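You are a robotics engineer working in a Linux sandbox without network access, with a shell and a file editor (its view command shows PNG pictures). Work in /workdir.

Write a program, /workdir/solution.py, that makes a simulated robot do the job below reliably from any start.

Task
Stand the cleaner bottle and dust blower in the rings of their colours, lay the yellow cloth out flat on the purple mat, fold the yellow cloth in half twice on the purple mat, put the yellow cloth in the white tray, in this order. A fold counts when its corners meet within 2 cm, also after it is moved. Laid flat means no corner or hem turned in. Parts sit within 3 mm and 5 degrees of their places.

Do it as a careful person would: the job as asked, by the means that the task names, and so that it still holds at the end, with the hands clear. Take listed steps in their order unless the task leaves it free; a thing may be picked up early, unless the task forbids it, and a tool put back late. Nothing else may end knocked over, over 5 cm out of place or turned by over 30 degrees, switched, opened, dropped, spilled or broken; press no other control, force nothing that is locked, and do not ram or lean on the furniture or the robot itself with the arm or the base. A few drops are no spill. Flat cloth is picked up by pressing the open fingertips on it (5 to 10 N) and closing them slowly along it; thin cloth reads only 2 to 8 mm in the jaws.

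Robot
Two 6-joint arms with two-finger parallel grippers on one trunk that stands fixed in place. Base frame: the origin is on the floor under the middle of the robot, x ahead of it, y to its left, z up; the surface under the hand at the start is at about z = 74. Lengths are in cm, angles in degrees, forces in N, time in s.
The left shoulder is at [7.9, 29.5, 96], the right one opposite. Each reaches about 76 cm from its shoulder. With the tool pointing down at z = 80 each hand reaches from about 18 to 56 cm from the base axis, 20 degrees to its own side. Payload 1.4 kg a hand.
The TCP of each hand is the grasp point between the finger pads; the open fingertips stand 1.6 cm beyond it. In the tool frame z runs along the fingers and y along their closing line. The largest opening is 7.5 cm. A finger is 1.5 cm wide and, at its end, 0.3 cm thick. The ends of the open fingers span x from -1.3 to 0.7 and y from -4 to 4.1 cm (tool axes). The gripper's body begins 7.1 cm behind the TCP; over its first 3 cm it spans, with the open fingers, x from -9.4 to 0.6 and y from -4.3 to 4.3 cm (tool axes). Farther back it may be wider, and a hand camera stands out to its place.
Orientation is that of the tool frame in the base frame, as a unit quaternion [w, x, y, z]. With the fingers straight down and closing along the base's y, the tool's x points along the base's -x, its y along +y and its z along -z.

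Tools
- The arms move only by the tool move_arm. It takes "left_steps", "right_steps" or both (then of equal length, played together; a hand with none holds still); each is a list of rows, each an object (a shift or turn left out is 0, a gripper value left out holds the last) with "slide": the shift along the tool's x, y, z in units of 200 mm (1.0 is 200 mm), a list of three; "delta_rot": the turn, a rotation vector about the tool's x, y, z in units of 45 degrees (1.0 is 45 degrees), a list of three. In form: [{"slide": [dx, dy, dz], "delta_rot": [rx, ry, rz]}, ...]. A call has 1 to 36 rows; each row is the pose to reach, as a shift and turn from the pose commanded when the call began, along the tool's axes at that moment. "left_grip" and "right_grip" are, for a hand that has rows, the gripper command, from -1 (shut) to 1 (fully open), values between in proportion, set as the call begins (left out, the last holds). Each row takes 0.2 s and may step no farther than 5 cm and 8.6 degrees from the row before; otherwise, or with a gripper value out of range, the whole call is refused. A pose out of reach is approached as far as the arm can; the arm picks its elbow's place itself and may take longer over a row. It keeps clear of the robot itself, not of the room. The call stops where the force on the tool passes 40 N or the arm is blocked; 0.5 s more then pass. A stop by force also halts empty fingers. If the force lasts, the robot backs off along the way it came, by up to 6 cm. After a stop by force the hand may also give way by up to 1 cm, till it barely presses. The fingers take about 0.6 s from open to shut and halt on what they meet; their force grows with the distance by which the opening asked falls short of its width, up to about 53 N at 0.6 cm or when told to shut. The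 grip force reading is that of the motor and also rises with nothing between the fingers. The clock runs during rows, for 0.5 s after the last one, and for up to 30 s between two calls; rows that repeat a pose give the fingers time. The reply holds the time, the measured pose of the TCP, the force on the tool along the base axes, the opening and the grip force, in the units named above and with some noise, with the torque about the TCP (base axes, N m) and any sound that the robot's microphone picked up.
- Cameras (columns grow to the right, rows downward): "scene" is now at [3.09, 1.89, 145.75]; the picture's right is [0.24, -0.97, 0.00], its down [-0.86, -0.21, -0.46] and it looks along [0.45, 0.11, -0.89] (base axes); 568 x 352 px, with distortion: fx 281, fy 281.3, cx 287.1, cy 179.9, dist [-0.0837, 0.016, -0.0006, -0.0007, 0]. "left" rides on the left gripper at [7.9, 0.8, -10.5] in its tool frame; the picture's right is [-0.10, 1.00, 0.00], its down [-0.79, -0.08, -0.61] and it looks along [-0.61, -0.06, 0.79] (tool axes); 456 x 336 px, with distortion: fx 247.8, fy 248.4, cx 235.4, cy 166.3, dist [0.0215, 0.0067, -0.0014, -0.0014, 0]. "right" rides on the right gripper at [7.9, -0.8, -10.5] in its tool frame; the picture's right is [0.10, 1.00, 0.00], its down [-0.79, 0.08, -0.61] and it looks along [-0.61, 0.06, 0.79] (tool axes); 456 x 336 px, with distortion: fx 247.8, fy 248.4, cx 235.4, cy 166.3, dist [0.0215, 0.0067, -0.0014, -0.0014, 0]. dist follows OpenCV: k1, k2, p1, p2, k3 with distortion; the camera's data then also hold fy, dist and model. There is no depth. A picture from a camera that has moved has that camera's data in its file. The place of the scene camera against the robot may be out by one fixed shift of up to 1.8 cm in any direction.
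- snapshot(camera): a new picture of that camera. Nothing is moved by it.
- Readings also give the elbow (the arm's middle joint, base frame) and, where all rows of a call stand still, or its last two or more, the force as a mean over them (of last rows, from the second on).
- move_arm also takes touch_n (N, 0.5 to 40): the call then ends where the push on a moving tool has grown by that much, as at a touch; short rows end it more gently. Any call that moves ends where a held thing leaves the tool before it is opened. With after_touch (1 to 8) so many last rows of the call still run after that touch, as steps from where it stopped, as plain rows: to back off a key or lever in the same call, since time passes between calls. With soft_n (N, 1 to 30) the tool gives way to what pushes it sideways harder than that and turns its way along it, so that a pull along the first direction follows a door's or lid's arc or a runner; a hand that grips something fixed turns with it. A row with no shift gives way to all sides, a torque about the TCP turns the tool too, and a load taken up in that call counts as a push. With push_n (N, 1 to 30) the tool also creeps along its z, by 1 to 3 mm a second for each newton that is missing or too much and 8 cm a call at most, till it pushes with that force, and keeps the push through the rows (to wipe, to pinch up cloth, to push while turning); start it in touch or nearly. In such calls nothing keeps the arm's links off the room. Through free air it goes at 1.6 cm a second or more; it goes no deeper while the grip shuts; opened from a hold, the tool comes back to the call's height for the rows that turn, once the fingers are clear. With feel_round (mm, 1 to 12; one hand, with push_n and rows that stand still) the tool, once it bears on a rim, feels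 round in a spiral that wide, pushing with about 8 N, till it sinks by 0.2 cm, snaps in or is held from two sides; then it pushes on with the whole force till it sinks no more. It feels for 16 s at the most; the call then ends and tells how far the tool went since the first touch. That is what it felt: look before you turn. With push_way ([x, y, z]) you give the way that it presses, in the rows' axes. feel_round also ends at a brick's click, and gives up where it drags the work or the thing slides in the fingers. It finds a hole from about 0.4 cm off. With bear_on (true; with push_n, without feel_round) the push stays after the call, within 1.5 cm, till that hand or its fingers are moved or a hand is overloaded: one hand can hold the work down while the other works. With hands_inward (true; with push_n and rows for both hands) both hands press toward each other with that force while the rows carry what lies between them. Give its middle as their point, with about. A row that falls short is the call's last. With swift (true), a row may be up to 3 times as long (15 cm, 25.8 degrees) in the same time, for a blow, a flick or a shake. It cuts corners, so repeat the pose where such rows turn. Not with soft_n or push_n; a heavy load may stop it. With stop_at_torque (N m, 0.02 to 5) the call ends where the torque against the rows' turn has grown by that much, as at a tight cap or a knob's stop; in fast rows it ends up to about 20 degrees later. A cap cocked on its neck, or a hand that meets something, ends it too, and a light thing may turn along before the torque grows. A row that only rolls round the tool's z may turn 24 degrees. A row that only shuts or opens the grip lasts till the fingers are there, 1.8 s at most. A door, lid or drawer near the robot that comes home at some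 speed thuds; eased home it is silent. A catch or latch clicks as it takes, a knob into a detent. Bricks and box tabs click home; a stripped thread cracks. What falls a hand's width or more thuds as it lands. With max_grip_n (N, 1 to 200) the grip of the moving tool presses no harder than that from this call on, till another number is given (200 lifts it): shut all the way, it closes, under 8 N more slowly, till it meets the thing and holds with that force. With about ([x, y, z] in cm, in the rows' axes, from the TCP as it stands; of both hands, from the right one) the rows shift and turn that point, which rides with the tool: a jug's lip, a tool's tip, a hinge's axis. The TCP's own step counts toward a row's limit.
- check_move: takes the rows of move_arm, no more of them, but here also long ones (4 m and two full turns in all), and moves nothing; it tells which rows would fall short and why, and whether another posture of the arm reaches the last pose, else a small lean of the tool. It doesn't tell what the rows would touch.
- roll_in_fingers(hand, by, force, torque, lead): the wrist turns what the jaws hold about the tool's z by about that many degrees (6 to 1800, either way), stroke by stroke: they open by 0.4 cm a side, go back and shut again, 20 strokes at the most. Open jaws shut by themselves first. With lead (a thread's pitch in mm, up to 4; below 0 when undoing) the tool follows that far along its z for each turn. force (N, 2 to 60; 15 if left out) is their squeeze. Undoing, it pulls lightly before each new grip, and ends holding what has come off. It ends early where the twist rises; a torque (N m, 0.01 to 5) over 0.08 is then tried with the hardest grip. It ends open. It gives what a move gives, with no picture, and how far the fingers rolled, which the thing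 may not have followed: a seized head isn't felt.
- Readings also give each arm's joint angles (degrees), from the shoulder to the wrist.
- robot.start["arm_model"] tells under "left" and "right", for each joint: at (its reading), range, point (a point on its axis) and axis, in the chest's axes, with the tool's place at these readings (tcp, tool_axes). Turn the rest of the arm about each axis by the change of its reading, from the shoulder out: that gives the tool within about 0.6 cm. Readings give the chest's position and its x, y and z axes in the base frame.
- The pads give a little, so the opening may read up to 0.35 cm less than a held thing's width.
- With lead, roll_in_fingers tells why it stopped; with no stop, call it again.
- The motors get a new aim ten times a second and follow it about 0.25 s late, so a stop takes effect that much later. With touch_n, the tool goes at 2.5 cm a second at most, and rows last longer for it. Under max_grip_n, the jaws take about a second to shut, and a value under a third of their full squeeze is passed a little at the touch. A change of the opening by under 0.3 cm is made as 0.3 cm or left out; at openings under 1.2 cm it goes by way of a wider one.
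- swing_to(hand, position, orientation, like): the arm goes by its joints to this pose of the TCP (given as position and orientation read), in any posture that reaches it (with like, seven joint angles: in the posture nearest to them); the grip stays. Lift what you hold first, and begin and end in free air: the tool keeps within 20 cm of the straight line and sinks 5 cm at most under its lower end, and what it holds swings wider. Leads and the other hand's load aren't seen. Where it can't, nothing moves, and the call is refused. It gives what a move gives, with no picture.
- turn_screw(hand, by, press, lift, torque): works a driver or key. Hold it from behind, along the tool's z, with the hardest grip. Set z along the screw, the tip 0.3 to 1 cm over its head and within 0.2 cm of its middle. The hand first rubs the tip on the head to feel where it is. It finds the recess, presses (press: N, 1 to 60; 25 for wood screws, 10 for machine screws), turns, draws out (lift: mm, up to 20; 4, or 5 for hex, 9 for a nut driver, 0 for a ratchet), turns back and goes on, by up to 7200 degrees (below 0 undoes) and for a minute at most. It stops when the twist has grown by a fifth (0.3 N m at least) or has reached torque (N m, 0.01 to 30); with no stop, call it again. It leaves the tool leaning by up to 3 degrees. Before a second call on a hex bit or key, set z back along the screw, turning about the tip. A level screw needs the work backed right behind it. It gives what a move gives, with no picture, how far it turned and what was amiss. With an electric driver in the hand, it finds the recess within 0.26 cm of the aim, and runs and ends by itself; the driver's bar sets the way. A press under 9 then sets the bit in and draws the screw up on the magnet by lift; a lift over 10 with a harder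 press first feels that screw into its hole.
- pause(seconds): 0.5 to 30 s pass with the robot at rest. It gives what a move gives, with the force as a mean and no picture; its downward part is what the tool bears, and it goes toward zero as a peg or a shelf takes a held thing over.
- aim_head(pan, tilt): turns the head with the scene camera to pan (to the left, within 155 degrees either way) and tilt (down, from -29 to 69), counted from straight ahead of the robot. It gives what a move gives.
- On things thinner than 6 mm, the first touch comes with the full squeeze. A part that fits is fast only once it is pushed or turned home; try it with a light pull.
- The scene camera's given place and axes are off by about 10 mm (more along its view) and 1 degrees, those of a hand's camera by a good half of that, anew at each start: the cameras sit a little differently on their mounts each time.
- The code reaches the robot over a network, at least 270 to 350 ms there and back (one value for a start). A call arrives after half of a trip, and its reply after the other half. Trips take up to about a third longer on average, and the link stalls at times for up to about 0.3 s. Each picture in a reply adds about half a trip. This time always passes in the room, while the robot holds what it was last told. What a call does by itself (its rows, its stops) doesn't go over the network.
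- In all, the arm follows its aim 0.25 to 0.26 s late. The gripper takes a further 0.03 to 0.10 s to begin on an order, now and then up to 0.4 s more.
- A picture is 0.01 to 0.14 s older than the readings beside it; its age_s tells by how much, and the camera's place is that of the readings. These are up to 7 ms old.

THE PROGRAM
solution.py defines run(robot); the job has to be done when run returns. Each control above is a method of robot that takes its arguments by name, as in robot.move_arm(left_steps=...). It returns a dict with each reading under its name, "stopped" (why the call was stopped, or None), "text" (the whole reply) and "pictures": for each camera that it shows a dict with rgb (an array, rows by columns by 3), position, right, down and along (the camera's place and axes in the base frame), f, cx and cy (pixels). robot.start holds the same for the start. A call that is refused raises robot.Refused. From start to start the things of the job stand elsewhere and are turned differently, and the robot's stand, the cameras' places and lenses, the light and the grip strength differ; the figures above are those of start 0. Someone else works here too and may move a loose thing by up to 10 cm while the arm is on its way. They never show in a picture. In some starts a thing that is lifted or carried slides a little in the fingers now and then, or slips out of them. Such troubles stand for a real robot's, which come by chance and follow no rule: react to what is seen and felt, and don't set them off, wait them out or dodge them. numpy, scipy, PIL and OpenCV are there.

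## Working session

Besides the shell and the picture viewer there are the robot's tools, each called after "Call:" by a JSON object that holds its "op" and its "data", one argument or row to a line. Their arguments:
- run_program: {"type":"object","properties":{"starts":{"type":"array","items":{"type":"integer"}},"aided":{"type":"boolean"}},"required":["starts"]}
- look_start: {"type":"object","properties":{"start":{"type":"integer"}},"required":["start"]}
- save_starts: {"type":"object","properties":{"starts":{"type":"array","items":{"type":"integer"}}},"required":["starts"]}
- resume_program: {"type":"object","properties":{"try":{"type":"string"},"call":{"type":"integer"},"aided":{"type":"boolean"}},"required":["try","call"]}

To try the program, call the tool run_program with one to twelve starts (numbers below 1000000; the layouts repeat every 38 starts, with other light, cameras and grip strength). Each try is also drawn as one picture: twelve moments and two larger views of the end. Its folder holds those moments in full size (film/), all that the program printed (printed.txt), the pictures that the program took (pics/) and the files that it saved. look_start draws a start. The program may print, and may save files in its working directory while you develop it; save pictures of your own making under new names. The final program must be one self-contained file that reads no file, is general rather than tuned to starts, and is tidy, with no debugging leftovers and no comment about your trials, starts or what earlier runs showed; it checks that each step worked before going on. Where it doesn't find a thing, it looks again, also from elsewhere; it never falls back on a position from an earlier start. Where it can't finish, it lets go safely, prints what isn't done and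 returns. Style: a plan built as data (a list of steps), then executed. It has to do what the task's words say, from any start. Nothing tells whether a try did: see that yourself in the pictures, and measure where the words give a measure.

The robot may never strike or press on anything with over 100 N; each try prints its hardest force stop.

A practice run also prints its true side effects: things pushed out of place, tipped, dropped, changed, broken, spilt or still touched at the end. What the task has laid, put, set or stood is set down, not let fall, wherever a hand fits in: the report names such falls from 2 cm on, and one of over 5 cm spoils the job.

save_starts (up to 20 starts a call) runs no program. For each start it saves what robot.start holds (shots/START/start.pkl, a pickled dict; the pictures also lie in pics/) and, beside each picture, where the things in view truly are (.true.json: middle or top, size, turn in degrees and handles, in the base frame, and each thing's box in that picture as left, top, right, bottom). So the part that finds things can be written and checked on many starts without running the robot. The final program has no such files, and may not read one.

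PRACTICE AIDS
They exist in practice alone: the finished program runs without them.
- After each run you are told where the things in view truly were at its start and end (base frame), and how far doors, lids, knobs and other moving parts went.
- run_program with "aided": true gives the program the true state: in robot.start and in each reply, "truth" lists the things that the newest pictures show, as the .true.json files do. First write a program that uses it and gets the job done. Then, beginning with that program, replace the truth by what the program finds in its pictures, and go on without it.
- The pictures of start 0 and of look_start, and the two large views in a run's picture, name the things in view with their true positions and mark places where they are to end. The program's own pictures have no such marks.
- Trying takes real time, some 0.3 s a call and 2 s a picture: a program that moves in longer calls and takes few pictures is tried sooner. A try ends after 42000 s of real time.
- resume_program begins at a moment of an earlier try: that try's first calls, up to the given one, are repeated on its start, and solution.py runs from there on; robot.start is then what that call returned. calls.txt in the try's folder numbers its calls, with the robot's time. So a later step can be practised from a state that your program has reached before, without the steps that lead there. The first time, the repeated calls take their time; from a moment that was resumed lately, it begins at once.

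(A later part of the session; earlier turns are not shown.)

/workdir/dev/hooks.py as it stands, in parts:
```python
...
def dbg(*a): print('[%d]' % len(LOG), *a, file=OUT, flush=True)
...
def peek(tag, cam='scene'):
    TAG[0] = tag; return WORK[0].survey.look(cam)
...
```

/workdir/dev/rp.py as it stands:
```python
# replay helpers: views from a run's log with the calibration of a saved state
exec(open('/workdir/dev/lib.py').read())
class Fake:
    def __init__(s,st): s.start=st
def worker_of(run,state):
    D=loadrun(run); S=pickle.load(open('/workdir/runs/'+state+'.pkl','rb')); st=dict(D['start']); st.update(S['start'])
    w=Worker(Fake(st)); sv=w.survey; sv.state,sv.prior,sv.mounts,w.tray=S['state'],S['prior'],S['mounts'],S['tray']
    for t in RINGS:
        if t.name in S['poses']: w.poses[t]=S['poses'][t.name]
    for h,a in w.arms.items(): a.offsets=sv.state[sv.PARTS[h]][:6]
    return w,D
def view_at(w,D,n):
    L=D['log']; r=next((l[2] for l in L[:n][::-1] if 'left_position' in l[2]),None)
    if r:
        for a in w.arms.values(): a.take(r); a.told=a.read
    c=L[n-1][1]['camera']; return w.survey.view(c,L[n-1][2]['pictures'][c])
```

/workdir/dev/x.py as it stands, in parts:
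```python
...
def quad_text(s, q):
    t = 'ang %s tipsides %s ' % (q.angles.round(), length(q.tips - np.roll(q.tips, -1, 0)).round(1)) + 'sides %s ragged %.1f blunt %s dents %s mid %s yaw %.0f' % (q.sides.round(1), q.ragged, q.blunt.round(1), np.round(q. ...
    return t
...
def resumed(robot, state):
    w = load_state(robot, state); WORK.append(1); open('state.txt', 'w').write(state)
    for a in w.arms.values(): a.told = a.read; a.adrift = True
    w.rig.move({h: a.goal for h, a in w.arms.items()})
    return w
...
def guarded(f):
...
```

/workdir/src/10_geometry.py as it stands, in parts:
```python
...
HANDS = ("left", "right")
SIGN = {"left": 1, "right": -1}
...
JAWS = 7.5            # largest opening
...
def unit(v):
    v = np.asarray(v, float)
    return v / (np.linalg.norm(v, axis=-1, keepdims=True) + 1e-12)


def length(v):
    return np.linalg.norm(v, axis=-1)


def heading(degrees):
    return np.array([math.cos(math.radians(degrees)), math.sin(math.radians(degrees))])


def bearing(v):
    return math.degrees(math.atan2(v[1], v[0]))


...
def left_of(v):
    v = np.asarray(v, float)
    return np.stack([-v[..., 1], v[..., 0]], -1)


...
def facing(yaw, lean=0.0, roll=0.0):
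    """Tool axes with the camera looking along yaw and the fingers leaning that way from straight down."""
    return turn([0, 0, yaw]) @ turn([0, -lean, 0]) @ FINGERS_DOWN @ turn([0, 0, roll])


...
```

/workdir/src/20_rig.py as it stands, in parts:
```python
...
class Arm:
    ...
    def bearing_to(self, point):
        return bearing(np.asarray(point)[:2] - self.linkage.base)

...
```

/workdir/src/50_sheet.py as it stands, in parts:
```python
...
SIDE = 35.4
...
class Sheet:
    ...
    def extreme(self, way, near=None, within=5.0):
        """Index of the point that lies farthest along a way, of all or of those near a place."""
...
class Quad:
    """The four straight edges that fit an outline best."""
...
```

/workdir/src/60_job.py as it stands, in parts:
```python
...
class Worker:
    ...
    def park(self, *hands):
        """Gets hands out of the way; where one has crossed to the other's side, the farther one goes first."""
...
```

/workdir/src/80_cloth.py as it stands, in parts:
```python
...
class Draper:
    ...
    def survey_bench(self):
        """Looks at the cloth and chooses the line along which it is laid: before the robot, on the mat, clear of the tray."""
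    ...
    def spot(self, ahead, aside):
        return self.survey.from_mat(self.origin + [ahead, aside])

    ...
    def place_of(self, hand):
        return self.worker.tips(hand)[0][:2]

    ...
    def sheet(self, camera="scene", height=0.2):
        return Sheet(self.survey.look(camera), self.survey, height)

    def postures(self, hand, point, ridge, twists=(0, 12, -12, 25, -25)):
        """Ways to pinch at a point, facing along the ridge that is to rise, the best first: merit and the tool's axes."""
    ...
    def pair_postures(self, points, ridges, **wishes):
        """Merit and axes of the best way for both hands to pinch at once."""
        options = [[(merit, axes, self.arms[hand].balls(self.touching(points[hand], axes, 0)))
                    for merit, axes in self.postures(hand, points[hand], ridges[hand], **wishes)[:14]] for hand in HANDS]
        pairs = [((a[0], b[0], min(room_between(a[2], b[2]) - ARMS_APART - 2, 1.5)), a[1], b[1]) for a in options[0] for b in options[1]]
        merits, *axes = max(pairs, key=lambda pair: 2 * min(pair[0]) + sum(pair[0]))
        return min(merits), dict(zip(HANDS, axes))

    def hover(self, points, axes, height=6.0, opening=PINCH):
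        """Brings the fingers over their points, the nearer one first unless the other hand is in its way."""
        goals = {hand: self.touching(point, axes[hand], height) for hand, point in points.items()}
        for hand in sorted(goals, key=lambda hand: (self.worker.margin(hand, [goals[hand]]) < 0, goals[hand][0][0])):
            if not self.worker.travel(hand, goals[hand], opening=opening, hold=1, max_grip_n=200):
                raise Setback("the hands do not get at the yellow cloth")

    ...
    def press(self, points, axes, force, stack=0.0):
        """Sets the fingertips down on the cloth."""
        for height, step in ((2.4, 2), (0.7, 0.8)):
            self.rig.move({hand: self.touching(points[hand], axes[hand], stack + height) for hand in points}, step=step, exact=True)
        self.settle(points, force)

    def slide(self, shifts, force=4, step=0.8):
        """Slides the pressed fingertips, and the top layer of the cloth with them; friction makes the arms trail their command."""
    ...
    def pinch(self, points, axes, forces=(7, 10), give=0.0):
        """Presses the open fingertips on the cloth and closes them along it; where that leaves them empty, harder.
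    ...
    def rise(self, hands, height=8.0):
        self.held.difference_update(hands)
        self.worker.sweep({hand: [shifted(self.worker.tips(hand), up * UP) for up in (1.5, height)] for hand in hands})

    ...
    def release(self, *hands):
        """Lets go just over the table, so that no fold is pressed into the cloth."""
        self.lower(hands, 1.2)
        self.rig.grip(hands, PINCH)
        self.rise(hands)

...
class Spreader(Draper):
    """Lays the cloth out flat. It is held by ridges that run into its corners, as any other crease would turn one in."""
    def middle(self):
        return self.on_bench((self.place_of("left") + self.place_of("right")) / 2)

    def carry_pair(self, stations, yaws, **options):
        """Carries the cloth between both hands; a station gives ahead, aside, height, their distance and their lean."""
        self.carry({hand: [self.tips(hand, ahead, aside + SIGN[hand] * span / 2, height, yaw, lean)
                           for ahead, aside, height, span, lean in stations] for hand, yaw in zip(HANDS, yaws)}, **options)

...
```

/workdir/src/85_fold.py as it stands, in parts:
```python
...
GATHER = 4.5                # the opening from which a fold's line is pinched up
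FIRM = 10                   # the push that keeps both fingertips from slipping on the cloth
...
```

```bash
cd /workdir; ls old/v6; sed -n '/^class Spreader/,$p' old/v6/80_cloth.py; cat dev/b.sh; cat dev/r.py; cat dev/hooks.py | head -150
```

```text
10_geometry.py
20_rig.py
30_survey.py
40_things.py
50_sheet.py
60_job.py
70_stand.py
80_cloth.py
85_fold.py
90_plan.py
class Spreader(Draper):
    """Lays the cloth out flat."""

    def trail(self):
        """Lets the cloth hang from the right hand and trails it over the bench; a corner ends farthest from the hand."""
        start = np.array([38.0, min(self.tray_side - 11, 17)])
        way = heading(-math.degrees(math.asin(min((start[1] - self.wall - 11) / 54, 1))))
        start[0] -= 14 * way[0]
        lifted = (self.on_bench(self.place_of("right")) + start) / 2
        self.carry({"right": [self.tips("right", *lifted, 36, 30), self.tips("right", *start, 52, 60)]}, step=2.8, hold=4)
        self.carry({"right": [self.tips("right", *(start + far * way), height, yaw)
                              for far, height, yaw in ((1, 47, 60), (38, 8, 50), (54, 3, 45))]})

    def fetch(self, sheet, index):
        """Lifts the cloth with the left hand and lays it where the right one gets at it."""
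        self.pinch_tip("left", sheet, index)
        here = self.on_bench(self.place_of("left"))
        self.carry({"left": [self.tips("left", *here, 20, -20), self.tips("left", 34, min(here[1], 12), 46, -30),
                             self.tips("left", 34, 6, 30, -30), self.tips("left", 36, -10, 3, -40)]})
        self.release("left")

    def reachable_tips(self, hand, sheet):
        return [index for index in sheet.tips() if self.postures(hand, *sheet.corner(index)[:2])[0][0] > 0.6]

    def lay_forward(self, span):
        """Hangs the cloth up near the robot and lays it down away from it: its free hem ends near and clean."""
        near, aside = max(self.near + 2, 25), min(self.tray_side - 12 - span / 2, 0)
        half_way = (self.middle() + [near + 6, aside]) / 2
        self.carry_pair([(*half_way, 18, min(span, self.apart()) - 1, 45), (near + 3, aside, 39, span - 0.5, 45),
                         (near, aside, 37, span, 45)], hold=4)
        self.carry_pair([(near, aside, 34, span, 45), (near + 27, aside, 7, span, 30), (62, aside, 2, span, 10),
                         (63, aside, 1.5, span - 0.6, 10)])
        self.release(*HANDS)

    def lay_backward(self, span):
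        """Hangs the cloth up far from the robot, lays it down toward it with the held hem tilted ahead, and strokes that out."""
        end = max(self.near + 11, 35.5)
        half_way = (self.middle() + [58, 0]) / 2
        self.carry_pair([(*half_way, 20, span - 0.3, 90), (60, 0, 37, span, 90), (68, 0, 37, span, 90)], hold=4)
        self.carry_pair([(67, 0, 32, span, 90), (end + 7, 0, 7, span, 90, 30), (end, 0, 3.5, span, 90, 30)])
        self.carry_pair([(end + 1, 0, 1, span - 0.3, 90, 30), (end + 1.3, 0, 0.6, span - 0.3, 90)], step=0.8, exact=True)
        self.bear_down(HANDS, 5, hold=3)
        self.bear_down(HANDS, 5, hold=5, opening=PINCH + 0.6)
        self.slide({hand: self.spot(-4.5, 0.6 * sign) - self.spot(0, 0) for hand, sign in SIGN.items()})
        self.rise(HANDS)

    def open_out(self, sheet, attempt):
        """Gets a corner of the heap into the right hand, a shoulder into the left one, and lays the cloth down by them."""
        tips = self.reachable_tips("right", sheet)
        if not tips:
            tips = self.reachable_tips("left", sheet)
            if not tips:
                raise Setback("no hand gets at the yellow cloth")
            return self.fetch(sheet, tips[attempt % len(tips)])
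        index = tips[attempt % len(tips)]
        for last in (False, True):
            self.pinch_tip("right", sheet, index)
            self.trail()
            sheet, held = self.sheet(), self.place_of("right")
            distances = length(sheet.points - held)
            index = distances.argmax()
            if last or distances[index] > DIAGONAL - 9:
                break
            self.release("right")
        options = []
        for side in (1, -1):
            way = side * left_of(unit(sheet.points[index] - held))
            shoulder = sheet.points[np.where((distances > 25) & (distances < SIDE), sheet.points @ way, -np.inf).argmax()]
            along = unit(held - shoulder)
            point = shoulder - 2.4 * way + 1.5 * along
            merit, axes = self.postures("left", point, along)[0]
            options.append((min((shoulder - held) @ way, 10) + 3 * merit, point, axes))
        _, point, axes = max(options, key=lambda option: option[0])
        self.hover({"left": point}, {"left": axes})
        self.pinch({"left": point}, {"left": axes})
        self.lay_forward(self.apart())

    def hems_of(self, sheet):
        """Stretches of the outline that may be whole hems, the cleanest first: their flaw and the indices of their ends."""
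        tips, found = sheet.tips(), []
        for first in tips:
            for last in tips:
                span = length(sheet.points[first] - sheet.points[last])
                if 24 < span < SIDE + 2 and sheet.bulge(first, last) < 6:
                    angles = sum(max(abs(sheet.corner(index)[2] - 95) - 15, 0) for index in (first, last))
                    found.append((max(SIDE - 2 - span, 0) + max(sheet.bulge(first, last) - 1.6, 0) + angles / 10, first, last))
        return sorted(found)

    def lay_by_clean_hem(self, sheet):
        """Lays the cloth down by a clean hem, if there is one that the hands get at."""
        for flaw, *ends in self.hems_of(sheet):
            corners = dict(zip(HANDS, sheet.points[ends]))
            hems = {hand: sheet.hems(index, 8) for hand, index in zip(HANDS, ends)}
            if flaw >= 1:
                break
            points, ridges = self.hem_grips(corners, hems)
            merit, axes = self.pair_postures(points, ridges, twists=(0, 12, -12), both_ways=False)
            if merit > 0:
                self.hover(points, axes, 4)
                self.pinch(points, axes)
                self.lay_backward(min(self.apart() + 1.5, SIDE - 2 * INSET + 0.3))
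                return True
        return False

    def lay_by_tips(self, sheet):
        """Lays the cloth down by the best two neighbouring tips that the hands get at."""
        options = []
        for flaw, *ends in self.hems_of(sheet)[:5]:
            ends.sort(key=lambda index: -self.on_bench(sheet.points[index])[1])
            tips, ridges, _ = (dict(zip(HANDS, values)) for values in zip(*map(sheet.corner, ends)))
            merit, axes = self.pair_postures({hand: tips[hand] + TIP_DEPTH * ridges[hand] for hand in HANDS}, ridges,
                                             twists=(0, 25, -25, 50, -50, 75, -75))
            if merit > -1:
                options.append((flaw - 2 * merit, tips, ridges, axes))
        if not options:
            return False
        _, tips, ridges, axes = min(options, key=lambda option: option[0])
        points = {}
        for hand in HANDS:
            self.hover({hand: tips[hand] + TIP_DEPTH * ridges[hand]}, axes)
            close = self.sheet(hand)
            points[hand] = close.points[close.extreme(-ridges[hand], tips[hand])] + TIP_DEPTH * ridges[hand]
        self.pinch(points, axes)
        self.lay_forward(min(self.apart() + 1, SIDE - 1.4 * TIP_DEPTH))
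        return True

    def is_flat(self, sheet):
        """Whether the cloth lies flat on the mat, where it can be folded."""
        quad = Quad(sheet, self.survey.mat_yaw)
        ahead, aside = self.on_bench(quad.middle)
        return (quad.measures(SIDE, SIDE, 1.1) and quad.ragged < 1.0 and quad.blunt < 1.3 and self.on_mat(quad.corners) and
                40 < ahead < 51 and abs(aside) < 4 and abs(wrap(bearing(quad.ahead) - self.survey.mat_yaw)) < 12)

    def spread(self):
        heaps = 0
        for _ in range(ROUNDS):
            try:
                sheet = self.survey_bench()
                if self.is_flat(sheet):
                    return
                if not (sheet.share > 0.6 and (self.lay_by_clean_hem(sheet) or self.lay_by_tips(sheet))):
                    heaps += 1
                    self.open_out(sheet, heaps - 1)
            except Setback:
                self.put_down()
        raise Trouble("the yellow cloth does not lie flat")
#!/bin/bash
cd /workdir; cat src/*.py dev/hooks.py dev/x.py dev/y.py ${2:+dev/$2.py} dev/$1.py > solution.py; python -m py_compile solution.py && echo built
def report(d, tag, park=True):
    if park: d.worker.park()
    TAG[0] = tag; sheet = d.sheet(); q = Quad(sheet, d.survey.mat_yaw); dbg('>>', tag, 'share %.2f' % sheet.share, quad_text(d, q)); return sheet, q
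def slanted(way, side, tilt):
    return turn(at(left_of(way), 0) * tilt) @ facing(bearing(way) + side)
def closeup(d, h, p, out, tag, height=4):
    p = p - 1.5 * out
    d.hover({h: p}, {h: d.postures(h, p, left_of(out), (0, 20, -20, 40, -40, 180, 160, -160, 140, -140))[0][1]}, height, JAWS); peek(tag, h)
def wipe(d, h, start, way, far, side, tilt, force=3, watch=None):
    axes = slanted(way, side, tilt)
    dbg('wipe', h, side, tilt, 'margin %.1f' % d.worker.margin(h, [d.touching(start, axes, 0), d.touching(start + far * way, axes, 0)]))
    d.hover({h: start}, {h: axes}, 4, 0); d.press({h: start}, {h: axes}, force); H = [d.height(h)]
    for k in range(3):
        d.slide({h: far / 3 * way}, force, step=0.4); H.append(d.height(h))
        if watch: peek('wipe', watch)
    dbg('   heights', np.round(H, 2), 'went %.1f' % ((d.fingertips(h)[:2] - start) @ way)); d.rise([h], 5)
def stations(d, rows, way, **options):
    "rows: ahead, height, span, yaw (0 = along the lay), lean"
    d.carry({h: [d.tips(h, x, s * span / 2, z, s * way * yaw, lean) for x, z, span, yaw, lean in rows] for h, s in SIGN.items()}, **options)
def state(d, tag):
    peek(tag); C, c = true_cloth(); return C, c


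import pickle, time, sys, os
TAGS = []; TAG = [None]; WORK = []
LOG = []
OUT = open('dbg.txt', 'w')
np.set_printoptions(suppress=True, linewidth=220, precision=2)
def dbg(*a): print('[%d]' % len(LOG), *a, file=OUT, flush=True)
_call = Rig.call
def _logged(self, name, **kw):
    t0 = time.time()
    r = _call(self, name, **kw)
    LOG.append((name, {k: (v if not k.endswith('_steps') else len(v)) for k, v in kw.items()}, {k: v for k, v in r.items() if k != 'text'}, time.time() - t0))
    if name == 'snapshot':
        f = sys._getframe(1); names = []
        while f and len(names) < 1:
            if f.f_code.co_name not in ('look', 'sheet', 'overview', 'g', 'call', '<lambda>'): names.append(f.f_code.co_name)
            f = f.f_back
        TAGS.append((TAG[0] or names[0], len(LOG))); TAG[0] = None
        c = next((t for t in r.get('truth', []) if 'cloth' in t['name']), None)
        if c and kw['camera'] == 'scene' and WORK and WORK[0].tray and WORK[1:]: dbg('  <%s>' % TAGS[-1][0], cloth_text(c))
    for k, v in r.items():
        if 'out of reach' in k: dbg('   REACH', k[:10], v[:120])
    if r.get('stopped') and not (kw.get('touch_n') and 'as much as was asked' in r['stopped']): dbg('   STOPPED', r['stopped'][:150])
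    return r
Rig.call = _logged
def truth(robot, key, top=False):
    for r in [l[2] for l in LOG[::-1]] + [robot.start]:
        for t in r.get('truth', []):
            if key in t['name'] and ('top' in t) == top: return t
def dump(robot, extra=None):
    pickle.dump(dict(start=robot.start, log=LOG, extra=extra), open('log.pkl', 'wb'))
def short(v):
    if isinstance(v, Shape): return v.name
    if isinstance(v, View): return '<%s>' % getattr(v, 'name', '')
    if isinstance(v, np.ndarray):
        if v.shape == (3, 3): return 'R(z=%s)' % v[:, 2].round(2)
        return str(v.round(2)) if v.size < 13 else '<%s>' % (v.shape,)
    if isinstance(v, (tuple, list)): return '(' + ', '.join(short(x) for x in v[:6]) + ')'
    if isinstance(v, dict): return '{' + ', '.join(f'{short(k)}: {short(x)}' for k, x in v.items()) + '}'
    if isinstance(v, (float, np.floating)): return '%.2f' % v
    return str(v)[:40]
def trace(cls, *names, args=False):
    for name in names:
        def make(f, name):
            def g(self, *a, **k):
                t0 = time.process_time(); r = f(self, *a, **k)
                dbg(name, short(a) if args else '', '->', short(r), '(%.1fs)' % (time.process_time() - t0) if time.process_time() - t0 > 1 else ''); return r
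            return g
        setattr(cls, name, make(getattr(cls, name), name))
def save_state(w, name):
    sv = w.survey
    pickle.dump(dict(state=sv.state, prior=sv.prior, mounts=sv.mounts, tray=w.tray, poses={t.name: p for t, p in w.poses.items()}, told={h: a.told for h, a in w.arms.items()},
                     start={k: v for k, v in w.rig.robot.start.items() if k in ('arm_model', 'chest position')}, call=len(LOG)), open(name + '.pkl', 'wb'))
    dbg('saved', name)
def load_state(robot, path):
    S = pickle.load(open('/workdir/runs/' + path + '.pkl', 'rb'))
    robot.start.update(S['start'])
    w = Worker(robot); sv = w.survey; sv.state, sv.prior, sv.mounts, w.tray = S['state'], S['prior'], S['mounts'], S['tray']
    for t in RINGS:
        if t.name in S['poses']: w.poses[t] = S['poses'][t.name]
    for h, a in w.arms.items(): a.offsets = sv.state[sv.PARTS[h]][:6]; a.told = S['told'][h]
    return w
def now(): return next((l[2]['t'] for l in LOG[::-1] if 't' in l[2]), 0)
def own(C):
    w = WORK[0]; tm = truth(w.rig.robot, 'mat', True); C = np.array(C, float)
    return at(w.survey.from_mat((C[:, :2] - tm['top'][:2]) @ turn([0, 0, 45 * round(w.survey.mat_yaw / 45)])[:2, :2]), C[:, 2] - 74) if tm else C
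def cloth_text(c):
    C = own(c['own_corners'])
    return 't=%.0f open %.2f top %.1f ' % (now(), c['lies_open'], c['top_z'] - 74) + ' '.join('(%.1f %.1f %.1f)' % tuple(p) for p in C) + ' sides ' + str(length(C - np.roll(C, -1, 0)).round(1))
def peek(tag, cam='scene'):
    TAG[0] = tag; return WORK[0].survey.look(cam)
def after(cls, name, f):
    old = getattr(cls, name)
    def g(self, *a, **k):
        r = old(self, *a, **k); f(self, r, *a, **k); return r
    setattr(cls, name, g)
def before(cls, name, f):
    old = getattr(cls, name)
    def g(self, *a, **k):
        f(self, *a, **k); return old(self, *a, **k)
    setattr(cls, name, g)
def start_number(): return int(os.getcwd().split('start')[-1])
def watch_margin(w, ways, **k):
    for h, way in ways.items():
        rows = in_steps([w.tips(h)], zip(way), 4, 20); m = [w.margin(h, [w.reaching(h, r[0])]) for r in rows]
        if min(m) < 0.3: dbg('   margin', h, '%.1f' % min(m), 'at', rows[int(np.argmin(m))][0][0])
before(Worker, 'sweep', watch_margin)
```

```bash
cd /workdir; cat dev/x.py; cat dev/e83.py; cat dev/e70.py; cat dev/tv.py | head -60
```

```text
import traceback
def true_cloth():
    c = next((t for t in LOG[-1][2].get('truth', []) if 'cloth' in t['name']), None)
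    return (own(c['own_corners']), c) if c else (None, None)
def gaps_text(kind, way=None):
    C, c = true_cloth()
    if C is None: return ''
    C = C @ turn([0, 0, bearing(way) if way is not None else WORK[0].survey.mat_yaw + (FIRST_WAY if kind == 1 else SECOND_WAY - 90)])
    D = length(C[:, None] - C[None])
    if kind == 1:
        pairs = min((((0, 1), (2, 3)), ((0, 3), (1, 2))), key=lambda p: max(D[q] for q in p))
        out = []
        for a, b in sorted(pairs, key=lambda q: -C[q[0], 1]):
            if C[a, 2] < C[b, 2]: a, b = b, a
            out.append('%.2f (%.1f %.1f %.1f)' % (D[a, b], *(C[a] - C[b])))
        return 'max %.2f  L %s R %s' % (max(D[q] for q in pairs), *out)
    m = C.mean(0) * [1, 1, 0]
    return 'max %.2f ' % D.max() + ' '.join('(%.1f %.1f %.1f)' % tuple(p - m) for p in C[np.argsort(-C[:, 2])])
def quad_text(s, q):
    t = 'ang %s tipsides %s ' % (q.angles.round(), length(q.tips - np.roll(q.tips, -1, 0)).round(1)) + 'sides %s ragged %.1f blunt %s dents %s mid %s yaw %.0f' % (q.sides.round(1), q.ragged, q.blunt.round(1), np.round(q.dents, 1), s.on_bench(q.middle).round(1), bearing(q.ahead) - s.survey.mat_yaw)
    return t
_sb = Setback.__init__
def _setback(self, *a):
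    f = sys._getframe(1); names = []
    while f and len(names) < 4: names.append(f.f_code.co_name); f = f.f_back
    dbg('  !! SETBACK', *a, '<'.join(names)); Exception.__init__(self, *a)
Setback.__init__ = _setback
def _init(s, r, robot):
    if not WORK: WORK.append(s)
after(Worker, '__init__', _init)
def _stood(s, r, thing):
    dbg('== stood', thing.name, 't=%.0f' % now())
    if thing is BLOWER: WORK.append(1); save_state(s.worker, 'stood')
after(Stander, 'stand', _stood)
def announce(cls, *names):
    for n in names: before(cls, n, lambda s, *a, n=n, **k: dbg('-- %s' % n, short([x for x in a if isinstance(x, (float, int, str))]), 't=%.0f' % now()))
announce(Spreader, 'trail', 'fetch', 'lay', 'lay_triangle', 'open_out')
announce(Draper, 'put_down')
announce(Folder, 'fold_once', 'fold_twice', 'draw_into_tray')
after(Draper, 'pinch', lambda s, r, points, axes, *a, **k: dbg('   pinched', ' '.join('%s %s yaw %.0f lean %.0f gap %.2f' % (h, s.on_bench(p).round(1), wrap(bearing(axes[h][:2, 1]) - 90), math.degrees(math.acos(min(1, -axes[h][2, 2]))), s.arms[h].gap) for h, p in points.items())))
def _flat(s, r, sheet):
    q = Quad(sheet, s.survey.mat_yaw); dbg('   flat?', r, 'share %.2f' % sheet.share, quad_text(s, q))
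    if r: dbg('== FLAT t=%.0f' % now(), cloth_text(true_cloth()[1]) if true_cloth()[1] else ''); save_state(s.worker, 'flat')
after(Spreader, 'is_flat', _flat)
after(Spreader, 'hems_of', lambda s, r, sheet: dbg('   hems', ' '.join('%.1f:%s-%s' % (f, s.on_bench(sheet.points[a]).round(), s.on_bench(sheet.points[b]).round()) for f, a, b in r[:3])))
_lying = Folder.lying
def lying(s, way, depth, width, leeway, what):
    caller = sys._getframe(1).f_code.co_name
    TAG[0] = what.replace(' ', '_'); sb = s.survey_bench
    def spy():
        sheet = sb(); dbg('   lying', what, quad_text(s, Quad(sheet, s.survey.mat_yaw + way)))
        if caller in ('fold_once', 'match_hems') and what == 'folded': dbg('== FOLD1' if leeway < 3 else '== rough1', gaps_text(1))
        if (caller, what) == ('fold_twice', 'folded twice'): dbg('== FOLD2' if leeway < 3 else '== rough2', gaps_text(2))
        return sheet
    s.survey_bench = spy
    try: return _lying(s, way, depth, width, leeway, what)
    finally: del s.survey_bench
Folder.lying = lying
after(Folder, 'in_compartment', lambda s, r: dbg('== TRAY', r, gaps_text(2), 't=%.0f' % now()))
PEEKS = [True]
def ends_text(s, hand, along):
    C = true_cloth()[0]
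    if C is None: return ''
    D = length(C[:, :2] - s.fingertips(hand)[:2]); side = (C[:, :2] - s.fingertips(hand)[:2]) @ along
    return '%s gap %.2f +%s -%s' % (hand, s.arms[hand].gap, D[side > 0].round(1), D[side < 0].round(1))
def _fold(s, ahead, end, way, tilt):
    if PEEKS: peek('pinched'); dbg('   held', *[ends_text(s, h, ahead) for h in HANDS])
before(Folder, 'fold', _fold)
def resumed(robot, state):
    w = load_state(robot, state); WORK.append(1); open('state.txt', 'w').write(state)
    for a in w.arms.values(): a.told = a.read; a.adrift = True
    w.rig.move({h: a.goal for h, a in w.arms.items()})
    return w
def run_number(): return int(os.getcwd().split('/')[-1].split('_')[0])
whole = run
def guarded(f):
    def run(robot):
        try: f(robot)
        except (Trouble, Setback) as e: dbg('TROUBLE', e); peek('trouble')
        except Exception: dbg('CRASH', traceback.format_exc())
        finally: dbg('== END t=%.0f' % now()); dump(robot, TAGS)
    return run


after(Folder, 'hem_misses', lambda s, r, *a: dbg('   misses L %.2f R %.2f' % (r['left'], r['right'])))
after(Folder, 'pinch_layers', lambda s, r, h, *a: dbg('   layers', h, 'gap', s.arms[h].gap))
after(Folder, 'scoop', lambda s, r, q: dbg('   scooped gap', s.arms['left'].gap, 'tips in %.1f' % ((q.corners[1:3].mean(0) - s.fingertips('left')[:2]) @ q.ahead), 'h %.1f' % s.height('left')))
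before(Draper, 'slide', lambda s, shifts, *a, **k: dbg('   slide', *['%s %s by %s' % (h, s.on_bench(s.fingertips(h)).round(), v.round(1)) for h, v in shifts.items()]))
for _n in ('stretch', 'smooth', 'lift_hem'):
    after(Spreader, _n, lambda s, r, q, place, n=_n: dbg('-- %s' % n, place, 'done' if r else 'NOT REACHED', 't=%.0f' % now()))
def true_thing(thing): return next((t for t in LOG[-1][2].get('truth', []) + LOG[-2][2].get('truth', []) if thing.name in t['name']), None)
def _sight(s, r, hand, thing, hold, spot=None):
    t = true_thing(thing); tm = truth(s.rig.robot, 'mat', True); txt = 'sh %s miss %.2f P %s' % (np.round(s.last[0], 2), s.last[1], s.pitches)
    if r:
        foot, frame = s.held_pose(hand, r[0]); A = turn([0, 0, bearing(s.worker.arms[hand].pose[1][:, 1]) - 90])
        txt += ' hold %s tilt %s' % (r[0][0].round(1), np.degrees((frame[:, 2] @ A)[:2]).round())
        if spot is not None: txt += ' off %s' % ((foot - r[1]) @ A)
        if spot is not None and t and tm: txt += ' ERR %s' % ((foot + frame[:, 2] * thing.height / 2 - r[1] - (np.array(t['centre']) - tm['top'] - [-1.6, 43.3 if thing is BOTTLE else 33.3, .4])) @ A)
    dbg('   sight', txt, 'true tilt', t and t['tilt'])
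after(Stander, 'sight', _sight)
after(Stander, 'stands', lambda s, r, v, t: dbg('   stands', v.name, r, np.round(s.last, 2)))
after(Stander, 'locate', lambda s, r, t, *a: dbg('-- locate', t.name, (s.poses[t][0] + s.poses[t][1][:, 2] * t.height / 2).round(1), s.poses[t][1][:, 2], 'true', {k: v for k, v in (truth(s.rig.robot, t.name) or {}).items() if k in ('centre', 'tilt')}, 't=%.0f' % now()))
after(Stander, 'pick', lambda s, r, h, t, g: dbg('-- pick', h, short(r)))
after(Stander, 'set_down', lambda s, r, h, t, hold, spot, ring: dbg('-- set_down ring', ring, r[0]))
after(Stander, 'lower', lambda s, r, *a: dbg('   lower %.2f' % r))
def go(robot):
    w = resumed(robot, '089_start9/stood'); d = Spreader(w); d.survey_bench(); sheet, q = report(d, 'start')
    inward = unit(q.middle - q.corners)
    merit, axes = d.pair_postures(dict(zip(HANDS, (q.corners + 3.5 * inward)[NEAR])), dict(zip(HANDS, inward[NEAR])))
    d.pinch_tips({h: (q.tips[k], inward[k]) for h, k in zip(HANDS, NEAR)}, axes); S = SPAN
    for yaw, gentle in ((90, 1), (45, 1), (90, 0), (110, 1), (70, 1), (45, 0), (90, 1), (110, 0)):
        dbg('==== yaw', yaw, 'gentle', gentle)
        stations(d, [(45, 20, S - 0.3, (45 + yaw) / 2, 8), (61, 38, S, yaw, 8), (69, 37, S, yaw, 8)], -1, hold=5)
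        C, c = state(d, 'hang%d' % yaw); peek('hang', 'left'); dbg('   tips', *[d.fingertips(h).round(1) - [0, 0, w.table] for h in HANDS], [d.arms[h].gap for h in HANDS])
        path = [(67, 34), (59, 31), (51, 26), (44, 19), (38, 11)] if gentle else [(63, 30.5), (51, 18), (40, 7)]
        stations(d, [(x, z, S, yaw, 8) for x, z in path] + [(33, 4, S, 45, 8)], -1, hold=1)
        state(d, 'laid%d_%d' % (yaw, gentle))
run = guarded(go)
SETBACKS = 0; ROUNDS = 14; PLAN = PLAN[:3]
def corner_views(s, *a):
    q = Quad(s.survey_bench(), s.survey.mat_yaw)
    if min(q.sides) < 28: return
    for k in range(4):
        h = HANDS[k < 2]; out = unit(q.corners[k] - q.middle); p = q.corners[k] - 1.5 * out
        s.hover({h: p}, {h: s.postures(h, p, left_of(out), (0, 20, -20, 40, -40, 180, 160, -160, 140, -140))[0][1]}, 4, JAWS); peek('corner%d' % k, h)
        if k == 1: s.worker.park()
_spread = Spreader.spread
def spread(s):
    try: _spread(s)
    finally: corner_views(s)
Spreader.spread = spread
run = guarded(whole)
# usage: tv.py [xscale] [ccols] run[:n,n] ... [tags]: rectified top views (scene) and hand pictures
exec(open('/workdir/dev/rp.py').read())
scale=1;cols=6;MARK=False;W=24;runs=[];filt=[];K=6.5
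for a in sys.argv[1:]:
    if a[0]=='x' and a[1] in '.0123': scale=float(a[1:])
    elif a[0]=='c' and a[1:].isdigit(): cols=int(a[1:])
    elif a=='mark': MARK=True
    elif a[0]=='w' and a[1:].isdigit(): W=int(a[1:])
    elif '_start' in a: runs.append(a)
    else: filt.append(a)
ims=[];labs=[]
for spec in runs:
    run,_,ns=spec.partition(':'); p=f'/workdir/runs/{run}/state.txt'
    w,D=worker_of(run,open(p).read() if os.path.exists(p) else run+'/stood'); L=D['log']
    for tag,n in D['extra']:
        c=L[n-1][1]['camera']
        if ns:
            if str(n) not in ns.split(','): continue
        elif filt and not any((f==tag+':'+c or f==tag or (f.endswith('*') and tag.startswith(f[:-1])) or f==':'+c) for f in filt): continue
        v=view_at(w,D,n); N=int(48*K*scale)
        if c=='scene':
            R=turn([0,0,w.survey.mat_yaw])[:2,:2]; u=np.linspace(W,-W,N); g=np.stack(np.meshgrid(u,u,indexing='ij'),-1)@R.T+R@[46.5,0]+[0,0]
            yl=np.argwhere(v.colour('yellow'))[:,::-1]; P=v.on_plane(yl,w.table)[:,:2]; P=P[(np.abs(w.survey.to_mat(P))<[35,50]).all(1)]
            if len(P)>100: g=g-R@[46.5,0]+np.round((np.percentile(P,1,0)+np.percentile(P,99,0))/2)
            im=cv2.remap(v.rgb,v.project(at(g,w.table+.2)).astype(np.float32),None,cv2.INTER_CUBIC)
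            T=L[n-1][2].get('truth',[]); cl=next((t for t in T if 'cloth' in t['name']),None); tm=next((t for l in [D['start']]+[x[2] for x in L] for t in l.get('truth',[]) if 'mat' in t['name'] and 'top' in t),None)
            if MARK and cl:
                for C in np.array(cl['own_corners']):
                    p=at(C[:2]-tm['top'][:2]+w.survey.mat_middle,C[2]-74+w.table); xy=v.on_plane(v.project(p[None]),w.table+.2)[0,:2]; r,cc=(W-(xy-g.mean((0,1)))@R)/(2*W)*N
                    cv2.circle(im,(int(cc),int(r)),4,(255,0,0) if C[2]>74.25 else (0,0,255),1)
        else: im=cv2.resize(np.ascontiguousarray(v.rgb[::-1,::-1][:,60:396]),(N,N),interpolation=cv2.INTER_AREA)
        im=np.clip(im*(215/max(np.percentile(im[...,0],95),60)),0,255).astype(np.uint8)
        ims.append(im); labs.append(f'{run.replace("_start"," s")} {n} {tag}')
mont(ims,'/workdir/view/a.png',cols,1,labs)
```

```bash
cd /workdir; cat > dev/z.py <<'E'
def report(d, tag, park=True):
    if park: d.worker.park()
    TAG[0] = tag; sheet = d.sheet(); q = Quad(sheet, d.survey.mat_yaw); dbg('>>', tag, 'share %.2f' % sheet.share, quad_text(d, q)); return sheet, q
def closeup(d, h, p, out, tag, height=4):
    p = p - 1.5 * out
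    d.hover({h: p}, {h: d.postures(h, p, left_of(out), (0, 20, -20, 40, -40, 180, 160, -160, 140, -140))[0][1]}, height, JAWS); peek(tag, h)
def near_ends(d, sheet):
    return [sheet.extreme(heading(d.survey.mat_yaw + w)) for w in (135, -135)]
def zlay(d, sheet, ends, m, watch=False):
    n = round(m / sheet.SPACING); N = len(sheet.points)
    edge = {h: sheet.points[(k - SIGN[h] * n) % N] for h, k in zip(HANDS, ends)}
    left = unit(edge['left'] - edge['right'])
    points = {h: edge[h] - 1.5 * s * left for h, s in SIGN.items()}
    axes = {h: facing(bearing(-s * left), 8) for h, s in SIGN.items()}
    d.hover(points, axes, 4, GATHER); d.pinch(points, axes, (FIRM, FIRM))
    apart = length(d.place_of('left') - d.place_of('right')); span = min(apart + 2, SIDE - 2.8); L = SIDE - m; Y = (-90, 90)
    dbg('   apart %.1f span %.1f' % (apart, span))
    mid = d.middle()
    d.carry_pair([(mid[0] + 6, mid[1] * .7, 12, apart, 8), (58, 0, L + 3, span, 8), (67, 0, L + 2, span, 8)], Y, hold=3)
    if watch: peek('hang')
    d.carry_pair([(66, 0, L - 1.5, span, 8), (66 - (L - m) - 1, 0, m + 2, span, 8), (62.5 - L + .55 * m, 0, m + 1, span, 8)], Y, step=1.8)
    if watch: peek('dragged')
    x = 62.5 - L + .55 * m
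    d.carry_pair([(x + 1, 0, m - 1.5, span, 8), (x + m - 3.5, 0, 3, span, 8), (x + m - 2.5, 0, 1.8, span, 8)], Y, step=1.2)
    if watch: peek('zed')
    d.release(*HANDS)
def pull_out(d, sheet, ends, back=27.1):
    tips = sheet.points[ends]; square = np.array([d.spot(back, s * SIDE / 2) for s in (1, -1)])
    out = np.array([heading(d.survey.mat_yaw + w) for w in (135, -135)])
    points, shifts = tips - 2.8 * out, square + 0.5 * out - tips
    e = dict(zip(HANDS, points + shifts))
    merit, axes = d.pair_postures(e, {h: heading(d.arms[h].bearing_to(p)) for h, p in e.items()}, twists=(0, 25, -25, 50, -50))
    d.hover(dict(zip(HANDS, points)), axes, 5, 0); d.press(dict(zip(HANDS, points)), axes, 4, 0.3)
    d.slide(dict(zip(HANDS, shifts))); d.rise(HANDS, 6)
E
cat > dev/e84.py <<'E'
def go(robot):
    w = resumed(robot, '089_start9/stood'); d = Spreader(w); d.survey_bench(); sheet, q = report(d, 'start')
    for m in (10, 7):
        zlay(d, sheet, near_ends(d, sheet), m, True); sheet, q = report(d, 'zlaid%d' % m)
        pull_out(d, sheet, near_ends(d, sheet)); sheet, q = report(d, 'pulled%d' % m)
run = guarded(go)
E
bash dev/b.sh e84 z
```

```text
built
```

Call:
{"op": "resume_program", "data": {
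  "try": "089_start9",
  "call": 127,
  "aided": true
}}

```text
start 9: the program ran to its end; ended at 415 s after 70 calls; force stops 0; side effects: none; picture: runs/114_start9/film.png
truly, at the start (base frame, cm): blue screen cleaner bottle middle [41.1, 13.7, 81.2], turned -42.0 degrees; red dust blower middle [38.4, 1.0, 80.4], turned -60.0 degrees; yellow cloth middle [43.7, -37.0, 76.0], its own corners [[39.2, -33.6, 74.1], [36.5, -43.1, 74.1], [51.5, -36.6, 74.1], [42.5, -29.6, 76.3]], 24% lying open; purple mat top [49.6, 3.6, 74.0], turned -90.0 degrees; white tray top [31.8, 41.9, 74.4], turned -90.0 degrees; white tray middle [35.6, 41.9, 75.8], turned -90.0 degrees; red-taped hard disk middle [32.6, 69.8, 79.6], turned -90.0 degrees; disk holder middle [32.6, 69.8, 75.6], turned -90.0 degrees; hard disk middle [32.6, 83.2, 80.4], turned -90.0 degrees
truly, at the end (base frame, cm): blue screen cleaner bottle middle [48.0, 46.9, 81.6], turned 8.0 degrees; red dust blower middle [48.2, 36.9, 80.8], turned 20.0 degrees; yellow cloth middle [41.0, -1.1, 74.3], its own corners [[25.8, 17.5, 74.1], [60.2, 13.8, 74.2], [54.6, -21.4, 74.1], [25.5, -17.2, 74.1]], 89% lying open; purple mat top [49.6, 3.6, 74.0], turned -90.0 degrees; white tray top [31.8, 41.9, 74.4], turned -90.0 degrees; white tray middle [35.6, 41.9, 75.8], turned -90.0 degrees; red-taped hard disk middle [32.6, 69.8, 79.6], turned -90.0 degrees; disk holder middle [32.6, 69.8, 75.6], turned -90.0 degrees
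```

```bash
cd /workdir; R=$(ls runs | tail -1); cat runs/$R/dbg.txt; python dev/tv.py x1 c4 mark w28 $R
```

```text
[2]   <survey_bench> t=251 open 0.84 top 3.3 (38.0 21.6 0.1) (65.6 16.4 0.1) (66.4 -14.8 0.9) (31.5 -13.1 0.1) sides [28.1 31.2 35.  35.3]
[3]   <start> t=251 open 0.84 top 3.3 (38.0 21.6 0.1) (65.6 16.4 0.1) (66.4 -14.8 0.9) (31.5 -13.1 0.1) sides [28.1 31.2 35.  35.3]
[3] >> start share 0.87 ang [ 99.  61. 107. 110.] tipsides [35.1 30.5 28.4 34.5] sides [33.1 31.  31.9 35.6] ragged 3.0 blunt [1.2 0.5 1.7 0.7] dents [0.  2.8 0.5 0. ] mid [50.   1.8] yaw -10
[11]    pinched left [47.2 18. ] yaw -100 lean 8 gap 0.22 right [ 41.7 -12.6] yaw 80 lean 8 gap 0.22
[11]    apart 31.0 span 32.6
[13]   <hang> t=282 open 0.14 top 28.6 (67.9 17.1 19.0) (70.7 18.3 5.1) (67.4 -16.0 2.2) (67.6 -17.4 19.9) sides [14.2 34.6 17.8 34.5]
[15]   <dragged> t=288 open 0.59 top 12.6 (41.8 17.1 2.7) (61.3 18.3 0.5) (62.7 -16.6 0.1) (40.6 -17.9 3.7) sides [19.7 34.9 22.4 35. ]
[17]   <zed> t=291 open 0.54 top 3.7 (42.3 16.9 0.1) (61.2 18.3 0.5) (62.7 -16.6 0.1) (43.2 -17.9 2.0) sides [19.  34.9 19.6 34.9]
[22]   <zlaid10> t=301 open 0.54 top 2.9 (42.4 16.8 0.1) (61.2 18.3 0.5) (62.7 -16.6 0.1) (43.1 -17.8 1.8) sides [18.9 34.9 19.7 34.6]
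[22] >> zlaid10 share 0.54 ang [102.  97. 100. 120.] tipsides [18.5 34.5 18.7 34.6] sides [19.3 34.8 18.5 36.9] ragged 1.2 blunt [0.9 0.1 0.2 1.5] dents [0.1 0.1 0.  0.4] mid [52.5  0.5] yaw 2
[29]    slide left [45. 15.] by [-15.8   1.4] right [ 46. -16.] by [-17.4  -0.1]
[37]   <pulled10> t=334 open 0.95 top 1.5 (26.2 17.3 0.1) (61.2 18.3 0.5) (62.0 -17.2 0.1) (26.3 -16.7 0.1) sides [35.  35.5 35.7 34. ]
[37] >> pulled10 share 0.96 ang [100.  99.  99. 100.] tipsides [35.1 35.1 34.8 34. ] sides [33.7 35.6 32.8 35.5] ragged 2.4 blunt [0.2 0.3 0.4 0.1] dents [0.  0.  0.  2.1] mid [45.1  0.5] yaw 0
[45]    pinched left [33.3 16.7] yaw -90 lean 8 gap 0.29 right [ 33.4 -15.9] yaw 90 lean 8 gap 0.22
[45]    apart 32.3 span 32.6
[47]   <hang> t=365 open 0.14 top 31.8 (66.5 16.9 25.1) (68.8 18.9 5.0) (68.3 -16.2 2.3) (66.9 -16.6 25.7) sides [20.3 35.2 23.4 33.5]
[49]   <dragged> t=372 open 0.73 top 9.6 (37.5 17.2 2.5) (61.9 18.4 0.2) (63.2 -16.9 0.1) (37.2 -17.6 3.5) sides [24.5 35.3 26.2 34.8]
[51]   <zed> t=375 open 0.71 top 3.5 (37.6 17.2 0.1) (61.9 18.4 0.2) (63.2 -16.9 0.1) (38.0 -17.6 0.1) sides [24.3 35.3 25.2 34.8]
[56]   <zlaid7> t=385 open 0.71 top 2.6 (36.9 16.8 0.1) (61.9 18.4 0.2) (63.2 -16.9 0.1) (38.0 -17.6 0.1) sides [25.1 35.3 25.2 34.4]
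[56] >> zlaid7 share 0.71 ang [106.  97. 101. 110.] tipsides [24.7 34.9 24.7 34.3] sides [25.6 35.3 24.1 35.7] ragged 1.0 blunt [0.7 0.3 0.4 0.9] dents [0.  0.  0.  1.1] mid [50.1  0.5] yaw 1
[63]    slide left [39. 15.] by [-10.3   1.3] right [ 40. -16.] by [-11.4  -0.6]
[70]   <pulled7> t=414 open 0.89 top 1.7 (26.7 17.2 0.1) (61.1 13.5 0.2) (55.5 -21.7 0.1) (26.4 -17.5 0.1) sides [34.6 35.6 29.4 34.7]
[70] >> pulled7 share 0.89 ang [ 97.  98. 100.  99.] tipsides [29.1 35.3 34.1 34.4] sides [29.7 35.6 32.1 35.7] ragged 2.6 blunt [0.1 0.3 0.5 1. ] dents [0.3 0.  0.  2. ] mid [43.1 -1.4] yaw -7
[70] == END t=414
```

View /workdir/view/a.png

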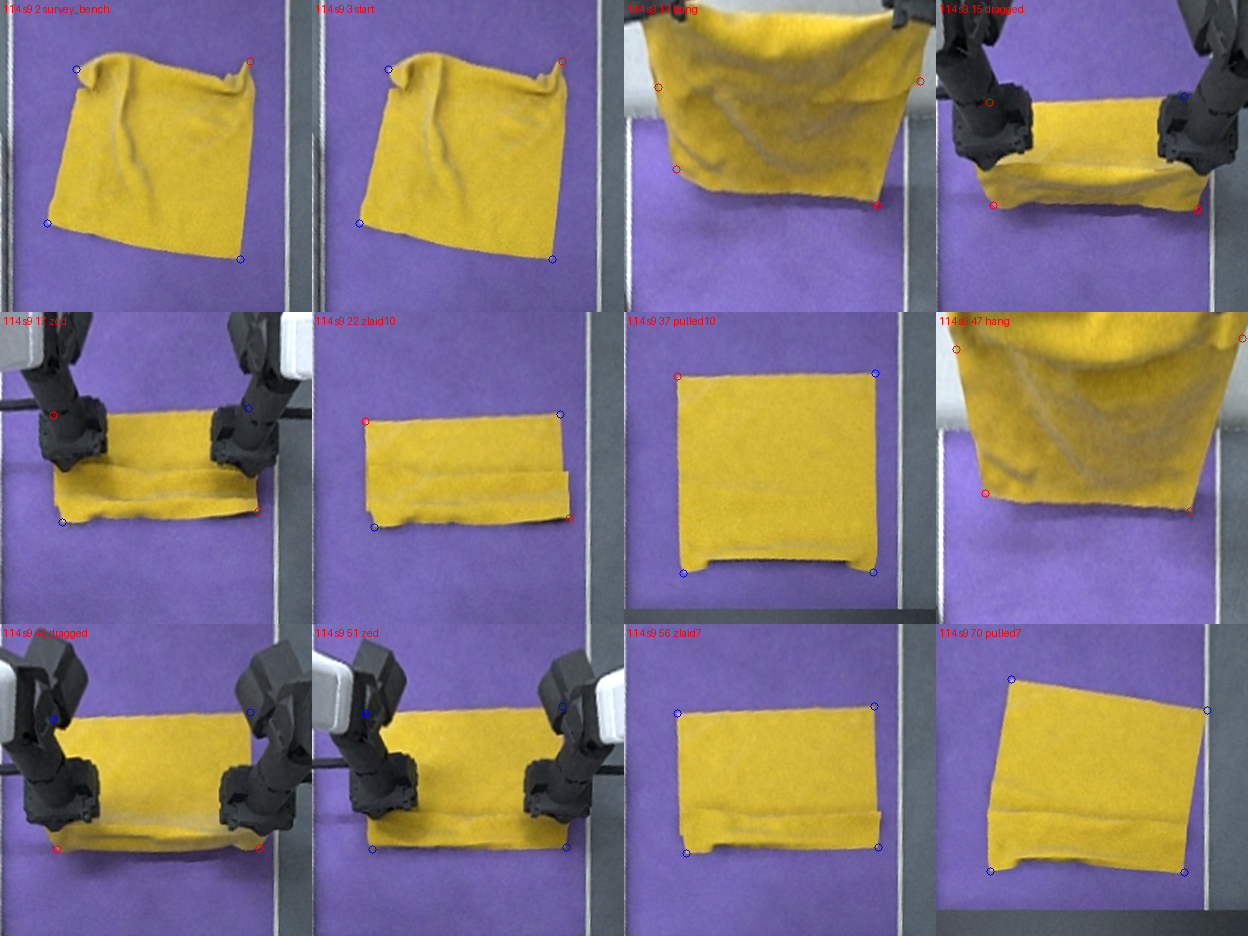

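```bash
cd /workdir; grep -n "INSET" old/v6/80_cloth.py | head; sed -n '/def hem_grips/,/^    def /p' old/v6/80_cloth.py; sed -n '/def tips/,/^    def /p;/def carry_pair/,/^    def /p' old/v6/80_cloth.py; python dev/tv.py x1.25 c4 mark w23 089_start9:127,148,169 089_start17:126,147 089_start21:151,179 089_start5:134,155 089_start3:128,149
```

```text
10:INSET = 5.3             # along a hem, from its end to a pinch, so that the corner gets no crease
161:        return {hand: corners[hand] + INSET * ridges[hand] + SIGN[hand] * HEM_DEPTH * left_of(ridges[hand]) for hand in HANDS}, ridges
309:                self.lay_backward(min(self.apart() + 1.5, SIDE - 2 * INSET + 0.3))
    def hem_grips(corners, hems):
        """Where the hands pinch a hem that runs anticlockwise from the left one's corner, and the ways along it."""
        ridges = {"left": hems["left"][0], "right": hems["right"][1]}
        return {hand: corners[hand] + INSET * ridges[hand] + SIGN[hand] * HEM_DEPTH * left_of(ridges[hand]) for hand in HANDS}, ridges

    def carry(self, ways, **options):
    def tips(self, hand, ahead, aside, height, yaw, tilt=0.0):
        """Fingertips over a spot of the bench, tilted toward the robot; the yaw counts from its forward way, as far as the wrist turns."""
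        spot = self.spot(ahead, aside)
        way = self.arms[hand].bearing_to(spot)
        axes = facing(way + np.clip(wrap(self.survey.mat_yaw + yaw - way), -105, 105), 8)
        return self.above(spot, height, turn(at(heading(self.survey.mat_yaw + 90), 0) * tilt) @ axes)

    def touching(self, point, axes, height):
    def carry_pair(self, stations, **options):
        """Carries the cloth between both hands; a station gives ahead, aside, height, their distance, their yaw inward and maybe a tilt."""
        self.carry({hand: [self.tips(hand, ahead, aside + sign * span / 2, height, -sign * yaw, *tilt)
                           for ahead, aside, height, span, yaw, *tilt in stations] for hand, sign in SIGN.items()}, **options)

    def middle(self):
```

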